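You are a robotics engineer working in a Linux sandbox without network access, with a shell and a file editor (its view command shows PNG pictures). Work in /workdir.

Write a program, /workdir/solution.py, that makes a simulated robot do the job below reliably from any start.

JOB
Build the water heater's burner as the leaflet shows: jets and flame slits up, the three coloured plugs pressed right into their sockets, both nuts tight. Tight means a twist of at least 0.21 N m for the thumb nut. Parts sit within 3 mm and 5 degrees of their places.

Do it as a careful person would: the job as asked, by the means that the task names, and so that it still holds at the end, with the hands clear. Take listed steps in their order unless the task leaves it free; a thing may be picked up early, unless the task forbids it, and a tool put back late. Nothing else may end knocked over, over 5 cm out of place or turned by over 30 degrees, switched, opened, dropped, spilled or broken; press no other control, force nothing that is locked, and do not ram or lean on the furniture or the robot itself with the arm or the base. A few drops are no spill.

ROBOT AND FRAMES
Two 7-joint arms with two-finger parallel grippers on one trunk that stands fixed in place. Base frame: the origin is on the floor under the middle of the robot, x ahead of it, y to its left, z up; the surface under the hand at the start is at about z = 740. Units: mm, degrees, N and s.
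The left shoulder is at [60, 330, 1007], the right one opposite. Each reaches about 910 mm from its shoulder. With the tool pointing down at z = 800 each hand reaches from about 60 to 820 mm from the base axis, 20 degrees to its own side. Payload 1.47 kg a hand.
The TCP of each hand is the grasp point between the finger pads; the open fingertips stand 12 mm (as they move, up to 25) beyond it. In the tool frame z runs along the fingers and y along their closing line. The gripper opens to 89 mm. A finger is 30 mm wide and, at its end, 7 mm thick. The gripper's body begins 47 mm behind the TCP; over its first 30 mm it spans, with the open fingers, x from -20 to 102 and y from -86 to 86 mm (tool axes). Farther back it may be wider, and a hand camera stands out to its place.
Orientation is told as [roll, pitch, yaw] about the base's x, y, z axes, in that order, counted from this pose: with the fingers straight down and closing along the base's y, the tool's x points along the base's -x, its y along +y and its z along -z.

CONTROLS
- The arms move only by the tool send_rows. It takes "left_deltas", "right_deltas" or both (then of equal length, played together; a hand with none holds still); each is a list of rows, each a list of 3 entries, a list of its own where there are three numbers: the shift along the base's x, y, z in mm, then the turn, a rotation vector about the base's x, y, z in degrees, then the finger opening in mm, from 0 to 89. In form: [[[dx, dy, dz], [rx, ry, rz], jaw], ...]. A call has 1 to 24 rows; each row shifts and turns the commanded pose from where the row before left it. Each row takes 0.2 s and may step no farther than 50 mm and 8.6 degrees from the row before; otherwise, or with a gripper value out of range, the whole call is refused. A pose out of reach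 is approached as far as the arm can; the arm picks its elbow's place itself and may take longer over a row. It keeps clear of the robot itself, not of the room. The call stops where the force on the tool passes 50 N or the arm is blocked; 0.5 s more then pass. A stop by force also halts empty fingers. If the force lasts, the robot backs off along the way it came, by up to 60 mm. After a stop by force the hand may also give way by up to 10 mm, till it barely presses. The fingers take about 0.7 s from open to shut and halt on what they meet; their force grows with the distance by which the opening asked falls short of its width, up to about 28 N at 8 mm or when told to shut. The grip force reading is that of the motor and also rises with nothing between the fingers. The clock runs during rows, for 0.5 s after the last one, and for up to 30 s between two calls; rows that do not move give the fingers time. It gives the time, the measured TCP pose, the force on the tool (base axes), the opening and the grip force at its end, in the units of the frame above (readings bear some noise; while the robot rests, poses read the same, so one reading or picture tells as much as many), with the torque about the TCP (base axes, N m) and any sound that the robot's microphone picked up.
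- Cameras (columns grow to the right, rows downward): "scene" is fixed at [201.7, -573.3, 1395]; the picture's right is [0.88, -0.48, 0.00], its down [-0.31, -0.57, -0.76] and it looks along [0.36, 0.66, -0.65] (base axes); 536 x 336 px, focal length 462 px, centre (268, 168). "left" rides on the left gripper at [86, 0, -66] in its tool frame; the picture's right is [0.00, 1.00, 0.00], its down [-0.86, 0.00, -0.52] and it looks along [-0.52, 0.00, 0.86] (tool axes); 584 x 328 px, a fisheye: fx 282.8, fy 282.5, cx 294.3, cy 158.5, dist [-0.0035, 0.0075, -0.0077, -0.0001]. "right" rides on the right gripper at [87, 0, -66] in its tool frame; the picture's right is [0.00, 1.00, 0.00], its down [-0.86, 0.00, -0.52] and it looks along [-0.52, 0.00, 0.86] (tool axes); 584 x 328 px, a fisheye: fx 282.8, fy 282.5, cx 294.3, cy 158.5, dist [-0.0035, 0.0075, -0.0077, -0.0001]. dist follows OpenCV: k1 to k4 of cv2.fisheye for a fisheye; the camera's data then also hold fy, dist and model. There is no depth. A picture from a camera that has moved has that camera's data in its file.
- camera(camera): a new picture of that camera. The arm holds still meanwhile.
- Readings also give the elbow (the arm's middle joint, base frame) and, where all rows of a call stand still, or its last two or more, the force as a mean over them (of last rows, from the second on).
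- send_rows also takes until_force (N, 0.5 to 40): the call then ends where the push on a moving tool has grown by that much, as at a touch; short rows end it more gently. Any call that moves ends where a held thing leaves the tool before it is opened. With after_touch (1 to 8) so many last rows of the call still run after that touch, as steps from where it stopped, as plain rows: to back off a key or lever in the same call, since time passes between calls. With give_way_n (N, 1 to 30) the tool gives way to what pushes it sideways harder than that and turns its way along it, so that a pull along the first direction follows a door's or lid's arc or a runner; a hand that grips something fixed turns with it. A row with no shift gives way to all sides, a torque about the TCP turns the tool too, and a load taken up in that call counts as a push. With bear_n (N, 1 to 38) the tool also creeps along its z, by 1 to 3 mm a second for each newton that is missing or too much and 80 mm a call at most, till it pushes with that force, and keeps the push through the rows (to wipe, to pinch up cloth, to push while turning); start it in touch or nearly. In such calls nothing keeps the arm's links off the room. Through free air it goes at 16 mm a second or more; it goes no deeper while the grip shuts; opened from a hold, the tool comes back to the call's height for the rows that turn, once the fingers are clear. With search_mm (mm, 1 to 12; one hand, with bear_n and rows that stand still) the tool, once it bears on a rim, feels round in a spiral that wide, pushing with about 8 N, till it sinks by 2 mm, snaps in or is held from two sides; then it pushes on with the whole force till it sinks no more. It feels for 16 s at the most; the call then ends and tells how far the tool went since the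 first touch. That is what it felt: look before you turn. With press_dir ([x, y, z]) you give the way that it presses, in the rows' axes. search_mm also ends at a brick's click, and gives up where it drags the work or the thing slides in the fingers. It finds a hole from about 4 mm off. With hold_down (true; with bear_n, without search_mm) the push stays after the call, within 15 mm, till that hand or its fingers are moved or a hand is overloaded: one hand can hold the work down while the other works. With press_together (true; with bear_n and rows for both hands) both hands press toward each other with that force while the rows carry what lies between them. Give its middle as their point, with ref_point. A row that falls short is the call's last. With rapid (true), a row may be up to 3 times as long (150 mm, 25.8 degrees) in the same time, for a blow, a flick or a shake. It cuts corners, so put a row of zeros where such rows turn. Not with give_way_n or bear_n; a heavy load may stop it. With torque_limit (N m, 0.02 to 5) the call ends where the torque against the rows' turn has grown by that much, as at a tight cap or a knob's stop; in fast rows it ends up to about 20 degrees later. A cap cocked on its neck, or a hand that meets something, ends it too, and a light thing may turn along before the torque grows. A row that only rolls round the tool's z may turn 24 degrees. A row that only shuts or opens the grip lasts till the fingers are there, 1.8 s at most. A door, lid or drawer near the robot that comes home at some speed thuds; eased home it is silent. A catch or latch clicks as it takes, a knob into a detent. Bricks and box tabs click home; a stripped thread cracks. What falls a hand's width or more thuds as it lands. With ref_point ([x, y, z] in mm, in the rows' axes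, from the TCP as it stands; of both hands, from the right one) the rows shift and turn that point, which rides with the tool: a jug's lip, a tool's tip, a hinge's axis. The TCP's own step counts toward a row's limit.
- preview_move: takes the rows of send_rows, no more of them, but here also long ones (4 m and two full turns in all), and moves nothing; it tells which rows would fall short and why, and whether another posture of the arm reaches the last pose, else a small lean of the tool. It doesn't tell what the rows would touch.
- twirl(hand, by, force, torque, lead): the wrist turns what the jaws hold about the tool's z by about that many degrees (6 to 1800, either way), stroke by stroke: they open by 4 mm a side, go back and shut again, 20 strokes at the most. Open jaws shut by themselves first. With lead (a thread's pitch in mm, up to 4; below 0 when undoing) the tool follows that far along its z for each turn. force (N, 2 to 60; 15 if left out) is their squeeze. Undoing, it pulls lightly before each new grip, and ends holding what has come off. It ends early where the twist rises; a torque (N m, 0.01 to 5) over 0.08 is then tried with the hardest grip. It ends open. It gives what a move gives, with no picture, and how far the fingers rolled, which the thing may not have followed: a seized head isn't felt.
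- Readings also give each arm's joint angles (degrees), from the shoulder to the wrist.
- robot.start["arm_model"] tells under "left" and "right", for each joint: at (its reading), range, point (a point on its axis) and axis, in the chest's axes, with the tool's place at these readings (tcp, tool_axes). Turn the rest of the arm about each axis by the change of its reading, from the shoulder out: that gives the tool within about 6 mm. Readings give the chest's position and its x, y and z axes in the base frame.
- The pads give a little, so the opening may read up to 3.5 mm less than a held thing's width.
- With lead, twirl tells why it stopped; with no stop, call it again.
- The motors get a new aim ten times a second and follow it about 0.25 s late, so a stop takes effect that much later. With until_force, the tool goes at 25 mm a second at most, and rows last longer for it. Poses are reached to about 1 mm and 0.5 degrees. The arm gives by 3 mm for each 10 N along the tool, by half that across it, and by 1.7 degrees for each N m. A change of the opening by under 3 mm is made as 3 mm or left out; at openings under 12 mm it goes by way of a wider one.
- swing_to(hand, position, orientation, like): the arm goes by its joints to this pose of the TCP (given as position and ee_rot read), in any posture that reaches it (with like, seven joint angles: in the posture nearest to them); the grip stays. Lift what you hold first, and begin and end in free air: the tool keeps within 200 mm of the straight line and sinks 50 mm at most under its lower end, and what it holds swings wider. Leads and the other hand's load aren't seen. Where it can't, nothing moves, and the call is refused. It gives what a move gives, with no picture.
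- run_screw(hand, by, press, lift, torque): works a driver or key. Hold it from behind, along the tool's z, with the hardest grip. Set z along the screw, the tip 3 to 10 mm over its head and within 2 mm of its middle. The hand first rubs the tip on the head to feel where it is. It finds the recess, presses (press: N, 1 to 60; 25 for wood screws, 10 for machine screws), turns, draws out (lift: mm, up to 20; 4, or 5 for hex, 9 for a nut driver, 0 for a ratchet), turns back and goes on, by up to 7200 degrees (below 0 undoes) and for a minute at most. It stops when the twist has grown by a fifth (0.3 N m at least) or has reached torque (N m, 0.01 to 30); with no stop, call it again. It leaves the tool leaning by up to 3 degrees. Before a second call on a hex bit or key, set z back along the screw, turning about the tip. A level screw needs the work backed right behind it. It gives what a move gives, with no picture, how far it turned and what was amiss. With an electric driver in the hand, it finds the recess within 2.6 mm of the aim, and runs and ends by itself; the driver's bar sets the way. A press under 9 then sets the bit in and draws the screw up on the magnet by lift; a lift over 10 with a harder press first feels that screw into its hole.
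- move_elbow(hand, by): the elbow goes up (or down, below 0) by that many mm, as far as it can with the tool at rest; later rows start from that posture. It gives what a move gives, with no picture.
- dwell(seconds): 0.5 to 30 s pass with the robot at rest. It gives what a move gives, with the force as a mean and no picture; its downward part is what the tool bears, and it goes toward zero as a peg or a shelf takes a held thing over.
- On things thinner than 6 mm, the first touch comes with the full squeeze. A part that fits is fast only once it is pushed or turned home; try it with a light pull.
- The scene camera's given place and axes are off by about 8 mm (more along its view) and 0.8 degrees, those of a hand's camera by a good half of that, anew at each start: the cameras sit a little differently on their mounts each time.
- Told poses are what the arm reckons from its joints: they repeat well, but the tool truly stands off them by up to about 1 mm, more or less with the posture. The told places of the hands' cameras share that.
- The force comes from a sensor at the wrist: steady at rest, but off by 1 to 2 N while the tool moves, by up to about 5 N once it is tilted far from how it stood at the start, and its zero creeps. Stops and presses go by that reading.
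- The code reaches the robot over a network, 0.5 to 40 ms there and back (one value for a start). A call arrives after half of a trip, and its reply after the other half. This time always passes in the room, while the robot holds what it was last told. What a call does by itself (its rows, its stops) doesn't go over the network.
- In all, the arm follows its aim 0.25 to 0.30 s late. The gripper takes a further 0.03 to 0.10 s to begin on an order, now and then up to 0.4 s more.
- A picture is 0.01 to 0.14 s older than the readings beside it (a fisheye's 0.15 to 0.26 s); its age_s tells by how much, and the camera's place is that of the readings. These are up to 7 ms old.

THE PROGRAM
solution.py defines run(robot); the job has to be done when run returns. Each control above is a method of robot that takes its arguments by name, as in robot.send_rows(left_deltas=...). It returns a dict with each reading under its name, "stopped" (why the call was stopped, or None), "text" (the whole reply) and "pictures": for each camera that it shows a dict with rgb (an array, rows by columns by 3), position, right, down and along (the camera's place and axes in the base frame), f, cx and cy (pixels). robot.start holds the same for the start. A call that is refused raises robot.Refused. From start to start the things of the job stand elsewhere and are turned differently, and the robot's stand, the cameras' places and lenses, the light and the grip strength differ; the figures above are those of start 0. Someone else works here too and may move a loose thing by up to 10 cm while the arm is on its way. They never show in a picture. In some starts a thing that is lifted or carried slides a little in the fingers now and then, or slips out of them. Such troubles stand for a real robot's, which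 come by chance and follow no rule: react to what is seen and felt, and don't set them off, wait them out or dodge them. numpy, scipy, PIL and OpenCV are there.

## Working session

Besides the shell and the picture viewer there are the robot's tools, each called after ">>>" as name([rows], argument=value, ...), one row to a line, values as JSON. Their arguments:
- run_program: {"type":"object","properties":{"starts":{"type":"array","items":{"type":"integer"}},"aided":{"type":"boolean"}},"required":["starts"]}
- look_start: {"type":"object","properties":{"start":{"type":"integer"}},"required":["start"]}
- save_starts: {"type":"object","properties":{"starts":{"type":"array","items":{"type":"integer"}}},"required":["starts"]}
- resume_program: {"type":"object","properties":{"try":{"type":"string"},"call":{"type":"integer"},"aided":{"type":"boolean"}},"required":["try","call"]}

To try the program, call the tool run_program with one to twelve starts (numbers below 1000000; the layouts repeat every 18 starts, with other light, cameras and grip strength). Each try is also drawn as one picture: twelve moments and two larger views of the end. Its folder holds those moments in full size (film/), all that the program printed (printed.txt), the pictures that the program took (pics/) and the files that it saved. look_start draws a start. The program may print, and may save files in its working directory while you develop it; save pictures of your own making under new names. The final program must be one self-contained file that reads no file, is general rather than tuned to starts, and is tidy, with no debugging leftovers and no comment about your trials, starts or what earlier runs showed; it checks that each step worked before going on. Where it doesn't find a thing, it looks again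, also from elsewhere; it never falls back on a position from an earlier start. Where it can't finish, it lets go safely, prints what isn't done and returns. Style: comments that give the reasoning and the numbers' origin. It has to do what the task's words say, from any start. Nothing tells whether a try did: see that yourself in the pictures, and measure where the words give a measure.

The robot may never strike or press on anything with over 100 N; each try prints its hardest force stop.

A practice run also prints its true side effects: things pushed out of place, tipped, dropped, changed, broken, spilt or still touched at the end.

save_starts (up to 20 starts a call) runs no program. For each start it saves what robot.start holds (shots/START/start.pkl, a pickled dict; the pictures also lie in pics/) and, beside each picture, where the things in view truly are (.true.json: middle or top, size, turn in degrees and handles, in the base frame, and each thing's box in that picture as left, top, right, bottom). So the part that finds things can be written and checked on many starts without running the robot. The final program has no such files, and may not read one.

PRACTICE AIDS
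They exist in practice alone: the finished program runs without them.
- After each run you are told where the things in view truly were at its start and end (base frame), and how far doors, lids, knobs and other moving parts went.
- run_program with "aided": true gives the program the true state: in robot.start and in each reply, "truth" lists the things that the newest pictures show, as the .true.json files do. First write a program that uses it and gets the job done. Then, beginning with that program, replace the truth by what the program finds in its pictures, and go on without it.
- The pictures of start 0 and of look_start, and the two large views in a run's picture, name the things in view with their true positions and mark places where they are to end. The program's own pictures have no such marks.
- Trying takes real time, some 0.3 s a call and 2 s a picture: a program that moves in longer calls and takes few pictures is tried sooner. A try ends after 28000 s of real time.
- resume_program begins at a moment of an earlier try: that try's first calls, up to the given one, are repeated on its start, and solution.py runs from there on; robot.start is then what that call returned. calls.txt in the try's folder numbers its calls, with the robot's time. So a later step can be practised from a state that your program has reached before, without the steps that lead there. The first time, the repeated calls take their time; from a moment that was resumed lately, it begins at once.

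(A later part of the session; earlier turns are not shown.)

```bash
cd /workdir && ls && ls src dev && wc -l src/* && cat dev/build.py && cat src/h_job.py
```

```text
dev
pics
runs
shots
solution.py
src
start0
trace.txt
dev:
build.py
bundle.py
cal.pkl
col.py
drops.py
ed.py
hook.py
kin.py
leaf.py
lg.py
lib0.py
lib1.py
logm.py
map0.pkl
map1.pkl
map10.pkl
map11.pkl
map12.pkl
map13.pkl
map14.pkl
map15.pkl
map16.pkl
map17.pkl
map2.pkl
map3.pkl
map4.pkl
map5.pkl
map6.pkl
map7.pkl
map8.pkl
map9.pkl
meas.py
mont.py
slides.py
sm.sh
survey_sol.py
sv.py
t_find.py
t_held.py
t_ins.py
t_ins2.py
t_lost.py
t_map.py
t_map2.py
t_plan.py
t_re.py
t_sits.py
t_slide.py
t_way.py
tr.sh
v0.py
v_hand.py
v_lost.py
v_map.py
v_parts.py
x_collect.py
x_dims.py
x_drops.py
x_hand.py
x_joint.py
x_prev.py

src:
a_geom.py
b_parts.py
c_view.py
d_find.py
d_lost.py
e_map.py
f_arm.py
g_plan.py
h_job.py
  147 src/a_geom.py
   75 src/b_parts.py
  182 src/c_view.py
  181 src/d_find.py
  105 src/d_lost.py
   75 src/e_map.py
  164 src/f_arm.py
  291 src/g_plan.py
  447 src/h_job.py
 1667 total
import glob,sys
# build.py [extra.py ...] : src modules (+ dev extras) -> solution.py
args=sys.argv[1:];mods=None
if args and args[0].startswith('-'): mods=args.pop(0)[1:]
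s=''.join(open(f).read() for f in sorted(glob.glob('/workdir/src/*.py')) if not mods or f.split('/')[-1][0] in mods)
for a in args: s+='\n\n'+open(a).read()
open('/workdir/solution.py','w').write(s)


# ---------------------------------------------------------------------------------------------
# The job.
# ---------------------------------------------------------------------------------------------


class Step:
    """A part's place in the frame's axes, and the turns about it that are as good. `entry` is how high
    above it a part that misses comes to rest; one that sinks `sink` deeper has found its way in."""

    def __init__(self, name, kind, place, yaws, entry, sink):
        self.name, self.kind, self.entry, self.sink = name, kind, entry, sink
        self.places = [place @ turn(2, yaw) for yaw in yaws]


# In the leaflet's order. The manifold meets its cradle's rim first, and a bar the teeth of the combs.
# A plug sinks 6 mm or more before its fit begins, a nut 4.5 mm before its thread does.
STEPS = [Step("jet manifold", MANIFOLDS, shift(z=FLOOR), (0, 180), 12.4, 5.5),
         *[Step(colour + " plug", PLUG_KINDS[colour], shift(x, SOCKET_Y, SOCKET_TOP), range(0, 360, 20), PIN, 4.2)
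           for colour, (x, _) in SOCKETS.items()],
         *[Step(f"bar {n + 1}", BARS, shift(x, 0, SLOT_BOTTOM), (90, 270), 20.5, 9) for n, x in enumerate(SLOTS)],
         Step("clamp strap", STRAPS, shift(z=POST_TOP), (0, 180), STUD_TOP - POST_TOP, 9),
         *[Step(f"thumb nut {n + 1}", NUTS, shift(x, 0, POST_TOP + 9), range(0, 360, 45), STUD_TOP - POST_TOP - 9, 2.7)
           for n, x in enumerate((-STUD_X, STUD_X))]]
SURVEY = ((400, 390), (400, 220), (400, 50), (580, 50), (580, 220), (580, 390), (760, 390), (760, 220), (760, 50))
SURVEY_SHIFTS = ((0, 0), (-50, 60), (-20, -50))
PECKS = [(0, 0), *circle(0, 0, 0, 1.1, 6)[:, :2], (0, 0), *circle(0, 0, 0, 2.2, 12)[:, :2], (0, 0)]
SOLID = [FRAME, *(kind.shape for kind in PARTS)]
TRIES = 5
TUG = 6.0  # newtons: no part weighs over 2, and the frame would come up at about 13
SEEN = 0.35  # a shape that is there matches by 0.5 or more


def camera_at(x, y, z, yaw, pitch=31):
    """The tool's pose that puts its camera at a point; at 31 degrees of pitch it looks straight down."""
    return shift(x, y, z) @ turn(2, yaw) @ turn(1, pitch) @ DOWN @ shift(-86, 0, 66)


def parked(side, loaded=False):
    """Where a hand waits; with a load it stays over the table."""
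    x, y, z, yaw = (390, 220, 1010, -20) if loaded else (280, 520, 1100, 40)
    return shift(x, y * side, z) @ turn(2, 180 + yaw * side) @ DOWN


def above(tool):
    return shift(*lift_way(tool)) @ tool


class Job:
    def __init__(self, robot):
        self.arms = {arm.side: arm for arm in (Arm(robot, "left"), Arm(robot, "right"))}
        self.things = []  # everything on the table
        self.frame = None
        self.built = {}  # the parts in the burner, with their poses in the frame's axes
        self.load = None  # the part in a hand
        self.surveys = 0
        self.step = STEPS[0]  # debug
        self.misses = []  # hands and tool poses with which something has gone wrong

    def around(self, thing=None):
        """The things that stand about, but for one and for what is being carried."""
        return [other for other in self.things if other is not thing and other is not self.load]

    # Moving ------------------------------------------------------------------------------------

    def move(self, arm, goal):
        """Takes a hand to a pose through free air; returns whether the arm could follow."""
        if max(gap(arm.tool, goal)) < 3:
            return True
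        load = None if arm.held is None else apply(arm.held, self.load.shape.corners)
        way = plan_way(arm.tool, goal, arm.side, arm.jaw or arm.width, self.around(), load)
        if way is None:
            raise Mishap("there is no free way for the hand")
        if not arm.follow(way) and arm.stopped != "out of reach":
            raise Mishap(f"the hand was stopped on its way ({arm.stopped})")
        return max(gap(arm.tool, goal)) < 6

    def park(self, arm):
        """Draws an arm back and unwinds it."""
        goal = parked(arm.side, arm.held is not None)
        if not self.move(arm, goal):
            raise Mishap("the arm cannot be drawn back")
        arm.unwind(goal)

    def retreat(self, arm):
        """Gets a hand out of whatever it has run into: it rises till there is a free way back."""
        for _ in range(5):
            try:
                return self.park(arm)
            except Mishap:
                arm.go(above(arm.tool), 10, until_force=15)
        arm.unwind(parked(arm.side, arm.held is not None))

    def travel(self, arm, goal, fresh=False):
        """Takes a hand to its work, with the other one out of the way and no joint at its end."""
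        self.park(self.arms[-arm.side])
        # Past 90 degrees the shoulder is about to turn over, and would soon meet its end.
        if not self.move(arm, goal) or abs(arm.joints[[0, 2]]).max() > (90 if fresh else 165):
            self.park(arm)
            if not self.move(arm, goal):
                raise Mishap("the arm cannot reach its work")

    # Looking -----------------------------------------------------------------------------------

    def overview(self, arm):
        """Pictures of one half of the table, from above everything on it; each time from other places."""
        arm.jaw, views = OPEN, []
        dx, dy = SURVEY_SHIFTS[self.surveys % len(SURVEY_SHIFTS)]
        for x, y in SURVEY:
            arm.go(camera_at(x + dx, (y + dy) * arm.side, 1150, 180))
            views.append(arm.look())
        arm.go(parked(arm.side))
        return views

    def survey(self):
        """Looks over the table, again if the frame is not to be seen, and takes stock."""
        for _ in SURVEY_SHIFTS:
            halves = {arm: self.overview(arm) for arm in self.arms.values()}
            self.surveys += 1
            if self.frame is None:
                for own in halves.values():
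                    place_camera(own)
                    balance_camera(own)
            views = sum(halves.values(), [])
            leaflets = find_leaflets(views)
            # With parts in it the frame is harder to find, but it may still be where it was.
            guesses = [thing.pose for thing in find(FRAMES, 1, views, leaflets) + [self.frame] if thing]
            fits = [fit(FRAME, pose, nearest(views, pose, 5), others=self.riders(pose)) for pose in guesses]
            pose, match = max(fits, key=lambda result: result[1], default=(None, 0))
            print("   survey", len(guesses), self.frame and (pose - self.frame.pose)[:2, 3], round(match, 2))
            if match > SEEN:
                break
        else:
            raise Mishap("the burner's frame is not to be seen")
        if self.frame is None:
            self.things, self.frame = leaflets, Thing(FRAME, pose, FRAMES)
            for arm, own in halves.items():
                pose = self.calibrate(arm, own, pose)
        self.set_frame(pose)
        missing = {kind: count - sum(thing.kind is kind for thing in self.built) for kind, count in PARTS.items()}
        self.things = take_stock(views, [*leaflets, self.frame, *self.built], missing)
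        print("   stock", [(t.kind.name, t.pose[:3, 3].round().astype(int).tolist()) for t in self.things if t.kind is self.step.kind and t not in self.built])

    def look_round(self, arm, point, tool, yaws):
        """Pictures of a point from several sides, counted from its bearing. `tool` is the tool's pose from
        the point; where the arm cannot be there, it stays higher or nearer its shoulder."""
        arm.jaw, views = OPEN, []
        inward = (shoulder(arm.side) - point) * [1, 1, 0]
        ways = sorted(itertools.product(np.arange(0, 0.5, 0.05), range(0, 121, 30)), key=lambda way: 600 * way[0] + way[1])
        for yaw in heading(-inward) + np.array(yaws):
            for share, rise in ways:
                pose = shift(*point + share * inward + rise * UP) @ turn(2, yaw) @ tool
                if max(view_cost(shift(z=z) @ pose, arm.side, OPEN, self.things) for z in (0, 20)) < 4:
                    with contextlib.suppress(Mishap):
                        self.travel(arm, pose)
                        views.append(arm.look())
                    break
        self.retreat(arm)
        return views

    def calibrate(self, arm, overview, frame):
        """A camera that is turned on its mount sees the frame elsewhere from each side; that tells
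        the turn. Returns the frame's pose."""
        close = self.look_round(arm, frame[:3, 3], camera_at(0, 0, 310, 0, 20), (60, 180, 300))
        for widths in ((5, 4, 3, 2, 1.5), (2, 1.5, 1)):
            frame, _ = fit(FRAME, frame, close + nearest(overview, frame, 3), widths=widths, mount_doubt=(0, 0, 0, 0.5, 0.5, 0.5))
            place_camera(overview)
        return frame

    def begin(self):
        for arm in self.arms.values():
            arm.go(shift(z=max(0, 1060 - arm.tool[2, 3])) @ arm.tool)  # above the leaflets' tops
            arm.go(parked(arm.side))
        self.survey()

    def riders(self, frame):
        """The parts in the burner, with its frame at a pose."""
        return [Thing(thing.shape, frame @ place) for thing, place in self.built.items()]

    def set_frame(self, seen):
        """The frame carries along the parts in it."""
        self.frame.pose = shift(*seen[:2, 3], TABLE) @ turn(2, heading(seen[:, 0]))
        for thing, place in self.built.items():
            thing.pose = self.frame.pose @ place

    def check_frame(self, view):
        """Finds the frame and returns its pose as the camera sees it:
        height and tilt are left free, which takes up the errors of arm and camera."""
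        hiding = [*self.built, *([self.load] if self.load else [])]
        seen, match = fit(FRAME, self.frame.pose, [view], (2, 2, 1.5, 0.3, 0.3, 1), others=hiding, widths=(5, 3, 2, 1.3, 1, 1))
        if match < SEEN:
            raise Mishap("the frame is not where it was")
        self.set_frame(seen)
        return seen

    def check_load(self, arm, view):
        """Sees to it that the part is still in the fingers, and fits it with the hand's own camera. The
        pads hold it square, but it may have slid along them; a plug is tilted, so that can be any way."""
        if not self.still_holds(arm):
            raise Mishap("the part has slipped out of the fingers")
        thing, taken = self.load, arm.tool @ arm.taken
        pads = shift(*apply(arm.tool, [0, 0, 15])) @ turn(2, heading(arm.tool[:3, 1]) - 90)
        pads = pads @ turn(0, np.degrees(np.arcsin(arm.tool[2, 1])))
        doubt = (1.5 if thing.kind.name in SOCKETS else 0.7, 0.3, 1.5, 0.2, 0.5, 0.3)
        thing.pose, match = fit(thing.shape, taken, [view], doubt, pads, widths=(4, 3, 2, 1.3, 1, 1))
        print("   held", (inv(pads) @ thing.pose @ inv(taken) @ pads)[:3, 3], round(match, 2))
        arm.held = inv(arm.tool) @ thing.pose

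    # Handling ----------------------------------------------------------------------------------

    def pick(self, arm, thing, grasp):
        """Finds a part again from close by, and takes it."""
        tool = thing.pose @ grasp.tool
        roomy = [opening for opening in grasp.opening + np.array([0, 5, 10, 15])
                 if opening <= OPEN and clearance(tool, arm.side, opening, self.around(thing), lift_way(tool))[0] > 5]
        arm.jaw = max(roomy, default=grasp.opening)
        # The camera sees a grasp edge-on, so it also looks from one side.
        sides = [(shift(z=z) @ above(tool) @ shift(y=y), 2 - abs(y) / 40 - z / 90) for y in (55, -55, 30, -30) for z in (45, 20)]
        aside, _ = min([(above(tool), 5), *sides], key=lambda option: option[1] + view_cost(option[0], arm.side, arm.jaw, self.around()))
        views = []
        for pose in (aside, above(tool)):
            self.travel(arm, pose, fresh=not views)
            views.append(arm.look())
        near = [t for t in self.around(thing) if t.shape in SOLID and gap(t.pose, thing.pose)[0] < 150]
        pose, match = look_closely(thing, views, near)
        print("   pick", (pose - thing.pose)[:3, 3], round(gap(pose, thing.pose)[1], 1), round(match, 2))
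        if match < 0.2:
            raise Mishap("the part is not where it was")
        thing.pose = pose
        self.take(arm, thing, shift(z=TABLE - spot_of(thing)[2, 3]) @ pose @ grasp.tool, inv(grasp.level), grasp.width)

    def take(self, arm, thing, tool, held, width):
        """Comes down to a pose, grips and lifts. `held` is where the part then is in the tool's axes."""
        opening = arm.jaw
        arm.go(shift(*0.6 * lift_way(tool)) @ tool)
        arm.go(tool, 3, until_force=5)
        if gap(arm.tool, tool)[0] > 4:
            raise Mishap("the fingers met something on their way down")
        arm.grip(0)
        if not -4 < arm.width - width < 3:  # the pads give by up to 3.5 mm
            arm.grip(opening)
            raise Mishap("the fingers did not close on the part")
        self.load, arm.held, arm.taken = thing, held, held
        if not arm.go(above(tool), 5, until_force=TUG):
            raise Mishap(f"the part did not come up ({arm.stopped})")
        self.check_load(arm, arm.look())

    def release(self, arm):
        arm.press(0)
        self.load.pose = arm.tool @ arm.held
        arm.grip(min(arm.width + 8, OPEN))
        self.load = arm.held = None
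        arm.go(above(arm.tool), 15)

    def lay_down(self, arm, tool):
        self.travel(arm, above(tool))
        self.check_load(arm, arm.look())
        lowest = apply(tool @ arm.held, self.load.shape.corners)[:, 2].min()
        tool = shift(z=TABLE - lowest) @ tool
        if arm.go(shift(z=6) @ tool, 4, until_force=5):
            arm.go(shift(z=-3) @ tool, 1.5, until_force=3)
        if arm.tool[2, 3] > tool[2, 3] + 12:  # more than it can have slid
            raise Mishap("something lies where the part was to be laid down")
        self.release(arm)

    def put_aside(self, arm):
        """Lays down the part in the fingers, wherever there is room."""
        tools = (spot @ inv(arm.taken) for spot in free_spots(self.load, self.around()))
        handy = (tool for tool in tools if stance_cost(tool, arm.side, arm.width + 8, self.around()) < 4)
        for tool in itertools.islice(handy, 0, 30, 10):
            with contextlib.suppress(Mishap):
                return self.lay_down(arm, tool)
            if not self.still_holds(arm):
                return
        raise Mishap("there is nowhere to lay the part down")

    def still_holds(self, arm):
        """Whether the part is still in the fingers: they are told to shut, so without it they close."""
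        if arm.held is not None:
            arm.rest(3)
            if arm.width < 1:
                self.load = arm.held = None
        return arm.held is not None

    def snap_home(self, arm, home):
        """Pushes a plug harder and harder till it snaps; push fits take up to 30 N. A plug that jams or
        slides in the fingers stands straight again once it is let go, and is then gripped anew."""
        for _ in range(3):
            for force in (14, 22, 30, 38):
                arm.press(force)
                if "snap" in arm.heard:
                    return
            arm.press(0)
            arm.grip(arm.width + 8)
            arm.go(shift(z=5) @ home)
            arm.grip(0)
        raise Mishap("the plug did not snap home")

    def tighten(self, arm):
        """Runs a nut down its stud. One twirl gives a good two turns, and the thread takes six."""
        arm.press(0)
        turned, tight = 0, False
        while not tight and turned < 12 * 360:
            more, tight = arm.twirl(1800)
            turned += max(more, 360 * (not tight))
        print("   turned", turned, tight)
        if tight and turned > 4 * 360:
            return
        for _ in range(3 if tight else 0):  # it has jammed on the way, and comes off again
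            if arm.twirl(-1800)[1] or arm.width < 30:
                break
        arm.grip(0)
        raise Mishap("the nut did not run down its stud")

    def insert(self, arm, step, place):
        """Brings the part in the fingers over its place, with frame and part in the same picture, and
        lowers it till it is in. Where it meets a rim it feels for the way in, peck by peck.
        Returns the pose in which the tool would have it right home."""
        frame = self.frame.pose

        def tool_at(height):
            return shift(z=height) @ frame @ place @ inv(arm.held)

        def height():
            return (arm.tool @ arm.held - frame @ place)[2, 3]

        # It arrives clear of the studs if the arm reaches that high, as the frame may have been moved.
        clear = STUD_TOP + 25 - apply(place, self.load.shape.corners)[:, 2].min()
        levels = np.linspace(max(clear, step.entry + 40), step.entry + 30, 6)
        self.travel(arm, tool_at(min(levels, key=lambda level: view_cost(tool_at(level), arm.side, arm.width, []) - level / 10)))
        for level in (step.entry + 8, step.entry + 3):
            view = arm.look()
            self.check_load(arm, view)
            frame = self.check_frame(view)
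            if not arm.go(tool_at(level), 5, until_force=10):
                raise Mishap(f"the hand was stopped above the burner ({arm.stopped})")
        rim = step.entry
        for offset in PECKS:
            arm.settle(shift(*offset) @ tool_at(step.entry + 3))
            arm.go(shift(z=-3 - height()) @ arm.tool, 1.5, until_force=7)
            print("   touch", round(height(), 1))
            if not self.still_holds(arm):
                break
            if height() < rim - step.sink:
                return shift(z=-height()) @ arm.tool
            rim = max(rim, min(height(), step.entry + 3))
            arm.go(shift(z=3) @ arm.tool)
        raise Mishap("the part did not find its way in")

    def sits(self, arm, thing, place):
        """Whether a part is seen in its place. Seen from above, its height is twice as doubtful as the rest."""
        view = arm.look()
        goal = self.check_frame(view) @ place
        pose, match = fit(thing.shape, goal, [view], (2, 2, 3, 2, 2, 2), others=[self.frame, *self.built], widths=(5, 3, 2, 1.3, 1, 1))
        print("   confirm", (pose - goal)[:3, 3], rotvec(pose @ inv(goal)), round(match, 2))
        return match > SEEN and norm((pose - goal)[:3, 3] / [3, 3, 7]) < 1 and gap(pose, goal)[1] < 3.5

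    def seat(self, arm, step, place):
        """Puts the part in the fingers into the burner. A plug is heard to snap and a nut is felt to come
        tight; the other parts just lie there, so they are looked at, and taken out again if they lie badly."""
        thing, arm.heard = self.load, ""
        home = self.insert(arm, step, place)
        wrist = arm.joints[6]
        if step.kind is NUTS:
            self.tighten(arm)
            self.release(arm)
            arm.roll_to(wrist)
        elif step.kind.name in SOCKETS:
            self.snap_home(arm, home)
            self.release(arm)
        else:
            arm.press(8)
            arm.press(0)
            grip = arm.tool, arm.held, arm.width
            self.release(arm)
            if not self.sits(arm, thing, place):
                self.take(arm, thing, *grip)
                raise Mishap("the part does not sit in its place")
        self.built[thing] = place
        thing.pose = self.frame.pose @ place

    def install(self, step):
        """Takes a part to its place, if need be by way of spots where it can be gripped better."""
        for _ in range(4):
            loose = [t for t in self.things if t.kind is step.kind and t not in self.built]
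            for thing in sorted(loose, key=lambda t: abs(t.pose[1, 3])):
                targets = [self.frame.pose @ place for place in step.places]
                plan = plan_move(thing, targets, self.around(thing), GRASPS[step.kind], self.misses)
                if plan:
                    break
            else:
                raise Mishap("there is no way to take the part" if loose else "the part is not to be seen")
            side, grasp, pose, final = plan
            arm, place = self.arms[side], inv(self.frame.pose) @ pose
            self.misses.append((side, thing.pose @ grasp.tool))  # till it has worked
            self.pick(arm, thing, grasp)
            self.misses[-1] = (side, pose @ grasp.tool)
            if final:
                return self.seat(arm, step, place)
            self.lay_down(arm, pose @ grasp.level)
            self.misses.pop()
            thing.pose = pose
        raise Mishap("the part could not be laid handily")

    def free_hands(self):
        """Empties both hands and parks them. A part that is stuck is left where it is."""
        for arm in self.arms.values():
            if self.still_holds(arm):
                arm.press(0)
                if arm.go(above(arm.tool), 5, until_force=TUG) or arm.stopped == "out of reach":
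                    self.put_aside(arm)
                elif self.still_holds(arm):
                    self.release(arm)
            self.retreat(arm)

    def complete(self, step):
        """Does a step; after a mishap it clears up, takes stock anew and tries again."""
        self.step = step  # debug
        self.misses = []
        for tries_left in range(TRIES)[::-1]:
            try:
                return self.install(step)
            except Mishap as mishap:
                print(f"{step.name}: {mishap}")
                if not tries_left:
                    raise
            self.free_hands()
            self.survey()


def run(robot):
    job, done = Job(robot), 0
    try:
        job.begin()
        for step in STEPS:
            print("   \n" + step.name)
            job.complete(step)
            done += 1
    except Mishap as mishap:
        print(f"Stopped: {mishap}. Not done: " + ", ".join(step.name for step in STEPS[done:]))
    try:
        job.free_hands()
    except Mishap as mishap:
        print(f"The hands are not clear: {mishap}")
    if done == len(STEPS):
        print("The burner is built.")
```

```bash
cd /workdir && cat src/a_geom.py src/b_parts.py src/c_view.py
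```

```text
import contextlib
import copy
import itertools

import cv2
import numpy as np
from scipy.ndimage import map_coordinates
from scipy.optimize import approx_fprime, least_squares
from scipy.spatial import ConvexHull
from scipy.spatial.transform import Rotation
from scipy.stats import qmc

# ---------------------------------------------------------------------------------------------
# Poses. A pose is a 4 x 4 matrix; lengths are in mm, angles in degrees.
# ---------------------------------------------------------------------------------------------

TABLE = 740.0  # height of the work top, from the task
UP = np.array([0.0, 0.0, 1.0])
DOWN = np.diag([-1.0, 1.0, -1.0, 1.0])  # the tool at zero roll, pitch and yaw


def turn(axis, angle):
    """The pose (or stack of poses) of a turn about x, y or z (0, 1, 2)."""
    angle = np.radians(angle)
    i, j = (axis + 1) % 3, (axis + 2) % 3
    pose = np.tile(np.eye(4), np.shape(angle) + (1, 1))
    pose[..., i, i] = pose[..., j, j] = np.cos(angle)
    pose[..., j, i], pose[..., i, j] = np.sin(angle), -np.sin(angle)
    return pose


def shift(x=0.0, y=0.0, z=0.0):
    pose = np.eye(4)
    pose[:3, 3] = x, y, z
    return pose


def nudge(six):
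    """The pose of a shift and a rotation vector."""
    pose = shift(*six[:3])
    pose[:3, :3] = Rotation.from_rotvec(six[3:], degrees=True).as_matrix()
    return pose


def rotvec(pose):
    return Rotation.from_matrix(pose[:3, :3]).as_rotvec(degrees=True)


def inv(pose):
    return np.linalg.inv(pose)


def apply(pose, points):
    return np.asarray(points, float) @ pose[:3, :3].T + pose[:3, 3]


def norm(vectors):
    return np.linalg.norm(vectors, axis=-1)


def heading(vector):
    return np.degrees(np.arctan2(vector[1], vector[0]))


def gap(a, b):
    """Distance and angle between two poses."""
    return norm(a[:3, 3] - b[:3, 3]), norm(rotvec(inv(a) @ b))


# ---------------------------------------------------------------------------------------------
# Shapes: unions of convex solids, with sample points along their edges.
# ---------------------------------------------------------------------------------------------


def box(xs, ys, zs):
    return np.array(list(itertools.product(xs, ys, zs)), float)


def circle(x, y, z, radius, sides=20):
    a = np.arange(sides) * 2 * np.pi / sides
    return np.c_[x + radius * np.cos(a), y + radius * np.sin(a), np.full(sides, z)]


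def hole(x, y, z, radius):
    return circle(x, y, z, radius, 12), UP


def rod(x, y, z0, z1, r0, r1=None):
    """An upright cylinder or cone."""
    return np.r_[circle(x, y, z0, r0), circle(x, y, z1, r1 or r0)]


class Shape:
    """Solids are corner lists; marks are closed outlines on faces, each with the way that its face looks."""

    def __init__(self, solids, marks=(), step=3.0):
        self.solids = solids
        planes, edges = [], []
        for index, corners in enumerate(solids):
            hull = ConvexHull(corners)
            planes.append(np.unique(hull.equations.round(5) + 0.0, axis=0))
            for face, others in enumerate(hull.neighbors):
                for k, other in enumerate(others):
                    n1, n2 = hull.equations[[face, other], :3]
                    if face < other and n1 @ n2 < 0.999:
                        a, b = corners[np.delete(hull.simplices[face], k)]
                        edges.append((a, b, n1, n2, n1 @ n2 < 0.8, index))
        for outline, normal in marks:
            edges += [(a, b, normal, normal, True, -1) for a, b in zip(outline, np.roll(outline, 1, 0))]
        self.planes = np.concatenate(planes)
        self.first = np.cumsum([0] + [len(p) for p in planes[:-1]])
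        rows = []
        for a, b, n1, n2, sharp, index in edges:
            count = max(1, round(norm(b - a) / step))
            rows += [np.r_[a + (b - a) * (i + 0.5) / count, (b - a) / norm(b - a), n1, n2, sharp, index,
                           norm(b - a) / count] for i in range(count)]
        rows = np.array(rows)
        # Where two solids join there is no edge to be seen.
        rows = rows[((self.outside(rows[:, :3]) < 0.05).sum(1) < 2) | (rows[:, 13] < 0)]
        self.points, self.tangents, self.n1, self.n2 = (rows[:, i:i + 3] for i in (0, 3, 6, 9))
        self.sharp, self.solid, self.lengths = rows[:, 12] > 0, rows[:, 13].astype(int), rows[:, 14]
        self.corners = np.concatenate(solids)
        self.middle = (self.corners.min(0) + self.corners.max(0)) / 2
        self.first_corner = np.cumsum([0] + [len(corners) for corners in solids[:-1]])
        normals = self.planes[:, :3].round(1) * np.sign(self.planes[:, :3] @ [0.9, 0.31, 0.1])[:, None]
        self.axes = np.unique(normals + 0.0, axis=0)

    def outside(self, points):
        """About how far each point is outside each solid; inside, that is below zero."""
        return np.maximum.reduceat(points @ self.planes[:, :3].T + self.planes[:, 3], self.first, 1)

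    def hides(self, points, eye):
        """Which of the points the shape hides from the eye (all in the shape's own axes)."""
        height = points @ self.planes[:, :3].T + self.planes[:, 3]
        rate = (eye - points) @ self.planes[:, :3].T + 1e-9
        at = -height / rate
        enter = np.maximum.reduceat(np.where(rate < 0, at, 0), self.first, 1)
        leave = np.minimum.reduceat(np.where(rate > 0, at, 1), self.first, 1)
        return (np.maximum(enter, 0) < np.minimum(leave, 1)).any(1)

    def shown(self, eye):
        """Indices of the edge samples that the eye sees: outlines and sharp creases."""
        one = np.sum((eye - self.points) * self.n1, 1) > 0
        two = np.sum((eye - self.points) * self.n2, 1) > 0
        seen = np.flatnonzero((one != two) | (one & two & self.sharp))
        lifted = self.points[seen] + 0.2 * (self.n1[seen] + self.n2[seen])
        return seen[~self.hides(lifted, eye)]


# ---------------------------------------------------------------------------------------------
# The parts, as measured in close pictures. Each has its origin in the middle of its underside.
# ---------------------------------------------------------------------------------------------

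SLOTS = (-75, -45, -15, 15, 45, 75)  # along the frame's x, from the white socket's side
SOCKETS = {"white": (-40, 3.9), "blue": (0, 5.2), "red": (40, 3.6)}  # x and the hole's radius
SOCKET_Y, SOCKET_TOP = -79.0, 51.8
STUD_X, STUD_TOP, POST_TOP = 112.8, 106.4, 86.7
FLOOR, SLOT_BOTTOM = 3.2, 31.6


def frame_shape():
    solids = [box((-125.1, 125.1), (-58.6, 58.6), (0, FLOOR)), box((-55.6, 55.6), (-94, -58.9), (0, 33.6))]
    cuts = [-97.7] + [x + side * 6.4 for x in SLOTS for side in (-1, 1)] + [97.7]
    for s in (-1, 1):
        wall, comb = (s * 55.6, s * 58.9), (s * 38.4, s * 41.7)
        solids += [np.r_[box((-97.7, 97.7), wall, (FLOOR, 42.9)), box((-97.7, 97.7), (s * 57.2, wall[1]), (48.1,))],
                   box((-97.7, 97.7), comb, (FLOOR, SLOT_BOTTOM)),
                   box((s * 105.4, s * 120.9), (-11.6, 11.6), (FLOOR, POST_TOP)),
                   rod(s * STUD_X, 0, POST_TOP, STUD_TOP, 3),
                   box((s * 95.6, s * 97.5), (-9.5, 9.5), (FLOOR, 15.6))]
        solids += [box((s * 72, s * 97.5), (t * 9.5, t * 11.4), (FLOOR, 15.6)) for t in (-1, 1)]
        for a, b in zip(cuts[::2], cuts[1::2]):  # the combs' teeth, chamfered toward the slots
            tip = a + 2.8 * (a > -97), b - 2.8 * (b < 97)
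            solids.append(np.r_[box((a, b), comb, (SLOT_BOTTOM, 46.6)), box(tip, comb, (52.1,))])
    solids += [rod(x, SOCKET_Y, 33.6, SOCKET_TOP, 10.7) for x, _ in SOCKETS.values()]
    return Shape(solids, [hole(x, SOCKET_Y, SOCKET_TOP, bore) for x, bore in SOCKETS.values()], 4.0)


def plug_shape(pin, root, point):
    """A plug's origin is where its body meets its pin; z runs toward the long tip."""
    shape = Shape([rod(0, 0, -PIN, 0, pin), np.r_[rod(0, 0, 0, 20.5, BODY), circle(0, 0, 23.2, 4.9)],
                   rod(0, 0, 23.2, 45.3, root, point)], step=2.0)
    if point < 1.5:  # a thin, shiny wire shows its highlights rather than its edges
        shape.lengths[shape.solid == 2] *= 0.25
    return shape


PIN, BODY = 14.5, 7.5  # a plug's pin's length and its body's radius
FRAME = frame_shape()
MANIFOLD = Shape([box((-94.8, 94.8), (-8.9, 8.9), (0, 18))] + [rod(x, 0, 18, 26.2, 3.9, 1.3) for x in SLOTS])
BAR = Shape([np.r_[box((-54.7, 54.7), (-5.9, 5.9), (6, 54.6)), box((-50.2, 50.2), (-5.9, 5.9), (0,))]])
# Each side of a bar bears a bead like a Y that opens toward the slits: it tells which way up a fallen bar is.
BEAD = np.array([(1, 0, 5), (1, 0, 28.4), (30, 0, 41.8), (48, 0, 43.2), (48, 0, 45.2), (30, 0, 43.8), (0.1, 0, 30.2)])
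BEADED_BAR = Shape(BAR.solids, [(np.r_[BEAD, BEAD[::-1] * (-1, 1, 1)] + (0, 5.9 * s, 0), np.array([0, s, 0])) for s in (-1, 1)])
STRAP = Shape([box((-125, 125), (-11, 11), (0, 8.7))], [hole(s * STUD_X, 0, 8.7, 3.5) for s in (-1, 1)])
NUT = Shape([rod(0, 0, 4.2, 14, 13.9), rod(0, 0, 0, 4.2, 7)], [hole(0, 0, 14, 2.9), (circle(0, 0, 0, 3.4, 12), -UP)])
PLUGS = {"white": plug_shape(3.8, 1.1, 1.1), "blue": plug_shape(4.8, 3.4, 4.6), "red": plug_shape(3.1, 2.9, 2.0)}
# A leaflet is a board that leans back from its foot; a stand fills the space behind it.
BOARD = Shape([np.r_[box((-210.5, 210.5), (0, 2), (1,)), box((-210.5, 210.5), (150, 152), (267,))]], step=8.0)
LEAFLET = Shape([np.r_[BOARD.corners, box((-210.5, 210.5), (195,), (0,))]], step=100.0)


def fingertip(opening):
    """How far the fingers end beyond the TCP: they swing on links 55 mm long."""
    return np.sqrt(55 ** 2 - ((opening - 19) / 2) ** 2) - 29.7


def finger_solids(opening, grow=0.0):
    """In tool axes, for each finger: its pad, its thicker back, its heel, and the knuckle that drives it."""
    tip, half = fingertip(opening), opening / 2
    outlines = ((15, ((half - grow, tip), (half + 7, tip), (half + 7, tip - 45), (half - grow, tip - 45))),
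                (15, ((half + 3, tip - 14), (half + 13, tip - 14), (half + 13, tip - 75), (half + 3, tip - 75))),
                (12, ((half + 13, tip - 43), (half + 26, tip - 56), (half + 26, tip - 75), (half + 13, tip - 75))),
                (7, ((half + 26, tip - 56), (51 + 0.78 * half, -37 - 0.72 * half), (52, -90), (half, tip - 75))))
    return [np.array([(x, s * (y + grow * (y > half)), z + grow) for y, z in outline for x in (-wide - grow, wide + grow)])
            for s in (-1, 1) for wide, outline in outlines]


# Straight stretches of the outline that the open fingers show to their own camera, in tool axes.
FINGER_OUTLINE = np.concatenate([np.linspace(a, b, 12) * (1, s, 1) for s in (-1, 1) for a, b in (
    ((12, 55.0, -20), (12, 55.0, -2)), ((12, 48.5, 13.1), (12, 53.0, 13.1)),
    ((10, 45.4, 11.8), (-12, 45.4, 11.8)), ((-16, 45.4, 8), (-16, 45.4, -20)))])


# ---------------------------------------------------------------------------------------------
# Pictures, and fitting shapes to their edges.
# ---------------------------------------------------------------------------------------------


def sample(image, pixels):
    """Bilinear look-up for a 2-D array of pixel places."""
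    pixels = pixels.astype(np.float32)
    return cv2.remap(image, pixels[..., 0], pixels[..., 1], cv2.INTER_LINEAR)


class Camera:
    """What is learned of a hand camera, for all its pictures."""

    def __init__(self):
        self.mount = np.zeros(6)  # corrects its told place: a shift and a turn about the TCP, in tool axes
        self.table = np.ones(3)  # the table's colour as it sees it


class View:
    """A picture of a hand camera."""

    def __init__(self, picture, camera, tool, opening):
        self.camera, self.mount, self.tool, self.opening = camera, camera.mount, tool, opening
        self.told = np.eye(4)
        self.told[:3] = np.array([picture[k] for k in ("right", "down", "along", "position")]).T
        self.focal = np.array([picture["f"], picture["fy"]])
        self.centre = np.array([picture["cx"], picture["cy"]])
        self.dist = np.asarray(picture["dist"], float)
        self.rgb = picture["rgb"]
        self.size = np.array(self.rgb.shape[1::-1])
        # The square root evens out the contrast between the dark frame and the light parts.
        self.tone = cv2.GaussianBlur(np.sqrt(self.rgb.astype(np.float32) / 255), (0, 0), 0.6)
        self.free = self.clear_of_fingers()

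    @property
    def pose(self):
        return self.tool @ nudge(self.mount) @ inv(self.tool) @ self.told

    def lens(self, local):
        """Pixels of points given in the camera's axes (OpenCV's fisheye model)."""
        radius = np.hypot(local[..., 0], local[..., 1]) + 1e-9
        angle = np.arctan2(radius, local[..., 2])
        bent = angle * np.polyval(np.r_[self.dist[::-1], 1], np.minimum(angle, 1.3) ** 2)
        return local[..., :2] * (bent / radius)[..., None] * self.focal + self.centre

    def project(self, points):
        return self.lens(apply(inv(self.pose), points))

    def outline(self, solid, pose):
        """The pixel outline of a convex solid; its sides bend in the fisheye, so they are subdivided."""
        between = np.linspace(solid[:, None], solid[None], 5).reshape(-1, 3)
        return cv2.convexHull(self.project(apply(pose, between)).round().astype(np.int32))

    def clear_of_fingers(self):
        """Mask of the pixels that show the room: inside the lens's image circle and beside the fingers."""
        pixels = np.stack(np.meshgrid(*map(np.arange, self.size)), -1)
        mask = (norm((pixels - self.centre) / self.focal) < 1.0).astype(np.uint8)
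        for solid in finger_solids(self.opening, 1.5 if self.mount.any() else 8.0):
            cv2.fillConvexPoly(mask, self.outline(solid, self.tool), 0)
        return cv2.erode(mask, np.ones((5, 5), np.uint8), borderValue=0) > 0

    def covers(self, pixels):
        column, row = np.moveaxis(np.clip(pixels.round(), 0, self.size - 1).astype(int), -1, 0)
        return self.free[row, column]

    def tint(self, rgb):
        """Red over green, blue over green and lightness, as logarithms and relative to the table."""
        red, green, blue = np.moveaxis(np.log((rgb + 2.0) / self.camera.table), -1, 0)
        return np.stack([red - green, blue - green, (red + green + blue) / 3], -1)


class Edges:
    """The edges of a shape that one view should show, and where it really shows them."""

    STEP = 0.025  # a change of tone per pixel that is about three times the cameras' grain

    def __init__(self, view, shape, pose, others, width):
        eye = view.pose[:3, 3]
        index = shape.shown(apply(inv(pose), eye))
        index = index[view.covers(view.project(apply(pose, shape.points[index])))]
        for other in others:
            back = inv(other.pose)
            index = index[~other.shape.hides(apply(back @ pose, shape.points[index]), apply(back, eye))]
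        self.index, points = index, shape.points[index]
        seen = inv(view.pose) @ pose
        local = apply(seen, points)
        self.pixels = view.lens(local)
        rates = np.stack([view.lens(local + 0.1 * axis) - self.pixels for axis in np.eye(3)], -1) / 0.1
        along = np.einsum("nij,nj->ni", rates, shape.tangents[index] @ seen[:3, :3].T)
        # An edge seen from afar or end-on has fewer pixels of its own than it has samples.
        self.weight = np.minimum(norm(along) * shape.lengths[index] / 3, 1.0)
        along /= norm(along)[:, None] + 1e-9
        across = along[:, ::-1] * [1, -1]
        # How each sample moves across its edge as the shape or the camera shifts and turns.
        slope = np.einsum("ni,nij->nj", across, rates)
        own, in_tool = slope @ seen[:3, :3], slope @ (inv(view.pose) @ view.tool)[:3, :3]
        self.by_pose = np.c_[own, np.radians(np.cross(points, own))]
        self.by_mount = -np.c_[in_tool, np.radians(np.cross(apply(inv(view.tool) @ pose, points), in_tool))]
        self.offset = self.trust = np.zeros(0)
        if len(index):
            self.measure(view, along, across, width)

    def measure(self, view, along, across, width):
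        """Offset and trust of the picture's best edge within about `width` pixels of each sample."""
        reach = np.ceil(2.5 * width) + 1
        steps = np.arange(-reach, reach + 0.1, 0.5)
        line = self.pixels[:, None] + steps[:, None] * across[:, None]
        tone = sum(sample(view.tone, line + k * along[:, None]) for k in (-1.2, 0, 1.2)) / 3
        change = norm(tone[:, 2:] - tone[:, :-2])
        left, mid, right, steps = change[:, :-2], change[:, 1:-1], change[:, 2:], steps[2:-2]
        trust = mid ** 2 / (mid ** 2 + self.STEP ** 2) * ((mid >= left) & (mid > right))
        best = np.argmax(trust * np.exp(-0.5 * (steps / width) ** 2), 1)
        at = np.arange(len(best)), best
        fine = 0.25 * (right[at] - left[at]) / (2 * mid[at] - left[at] - right[at] + 1e-9)
        self.offset, self.trust = steps[best] + np.clip(fine, -0.25, 0.25), trust[at]


FLAT = (4, 4, 0, 0, 0, 4)  # the doubt in a first guess of a thing that lies on something level
FIXED = (0,) * 6


def fit(shape, pose, views, doubt=FLAT, axes=None, others=(), widths=(3, 2, 1.3, 0.9, 0.9), mount_doubt=FIXED):
    """Moves a shape till its edges lie on those of the pictures; returns its pose and the match (0 to 1).

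    `doubt` is that of the first guess, along and about `axes` (a pose; the base's axes at the shape if
    left out). `others` may hide it. With `mount_doubt` the views are of one camera, whose
    correction is fitted too, in place."""
    local = inv(pose) @ (shift(*pose[:3, 3]) if axes is None else axes)
    turned, lever = local[:3, :3], np.radians(np.cross(local[:3, 3], local[:3, :3].T).T)
    basis = np.block([[turned, lever], [np.zeros((3, 3)), turned]]) * doubt
    total = np.zeros(12)
    for width in widths:
        edges = [Edges(view, shape, pose, others, width) for view in views]
        slopes = np.concatenate([np.c_[e.by_pose @ basis, e.by_mount * mount_doubt] for e in edges])
        offset, trust, weight = np.concatenate([[e.offset, e.trust, e.weight] for e in edges], 1)
        step = np.zeros(12)
        for _ in range(6):
            pull = weight * trust / (width ** 2 + 4 * (offset - slopes @ step) ** 2)
            step = np.linalg.solve(slopes.T @ (slopes * pull[:, None]) + np.eye(12), slopes.T @ (pull * offset) - total)
        total += step
        pose = pose @ nudge(basis @ step[:6])
        views[0].mount += step[6:] * mount_doubt
    hits = weight * trust * np.exp(-((offset - slopes @ step) ** 2))
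    return pose, hits.sum() / (weight.sum() + 5)


def place_camera(views):
    """Finds a camera's true place on its hand. Only the open fingers are dark in all its pictures."""
    view = views[0]
    light = np.sort([v.tone.mean(2) for v in views], 0)[-3:].mean(0)
    light = cv2.resize(light, None, fx=3, fy=3, interpolation=cv2.INTER_CUBIC)
    back, finger = np.percentile(light[600:, 400:1400], (60, 8))  # the fingers fill a fifth of this patch
    dark = (light < (back + finger) / 2).astype(np.uint8)
    depth = cv2.distanceTransform(dark, cv2.DIST_L2, 5) - cv2.distanceTransform(1 - dark, cv2.DIST_L2, 5)
    outline = apply(view.tool, FINGER_OUTLINE)

    def off_outline(place):
        view.mount[:3] = place
        pixels = np.clip(view.project(outline) * 3 + 1, 0, np.array(depth.shape[::-1]) - 1)
        return map_coordinates(depth, pixels.T[::-1], order=1) / 3

    place = view.mount[:3].copy()
    for scale in (10, 3, 1):
        place = least_squares(off_outline, place, loss="cauchy", f_scale=scale,
                              jac=lambda at: approx_fprime(at, off_outline, 0.3)).x
    view.mount[:3] = place
    for view in views:
        view.free = view.clear_of_fingers()


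def balance_camera(views):
    """Finds the table's colour: the commonest one in the middle of the pictures."""
    colours = np.concatenate([v.rgb[40:-40:6, 100:-100:6][v.free[40:-40:6, 100:-100:6]] for v in views]) + 2.0
    bluish = colours[:, 2] / colours[:, 0]  # the table is bluer than paper, wood and steel
    table = np.median(colours[bluish > np.median(bluish)], 0)
    for _ in range(5):
        ratio = np.log(colours / table)
        table = np.median(colours[(np.ptp(ratio, axis=1) < 0.1) & (abs(ratio[:, 1]) < 0.4)], 0)
    views[0].camera.table = table
```

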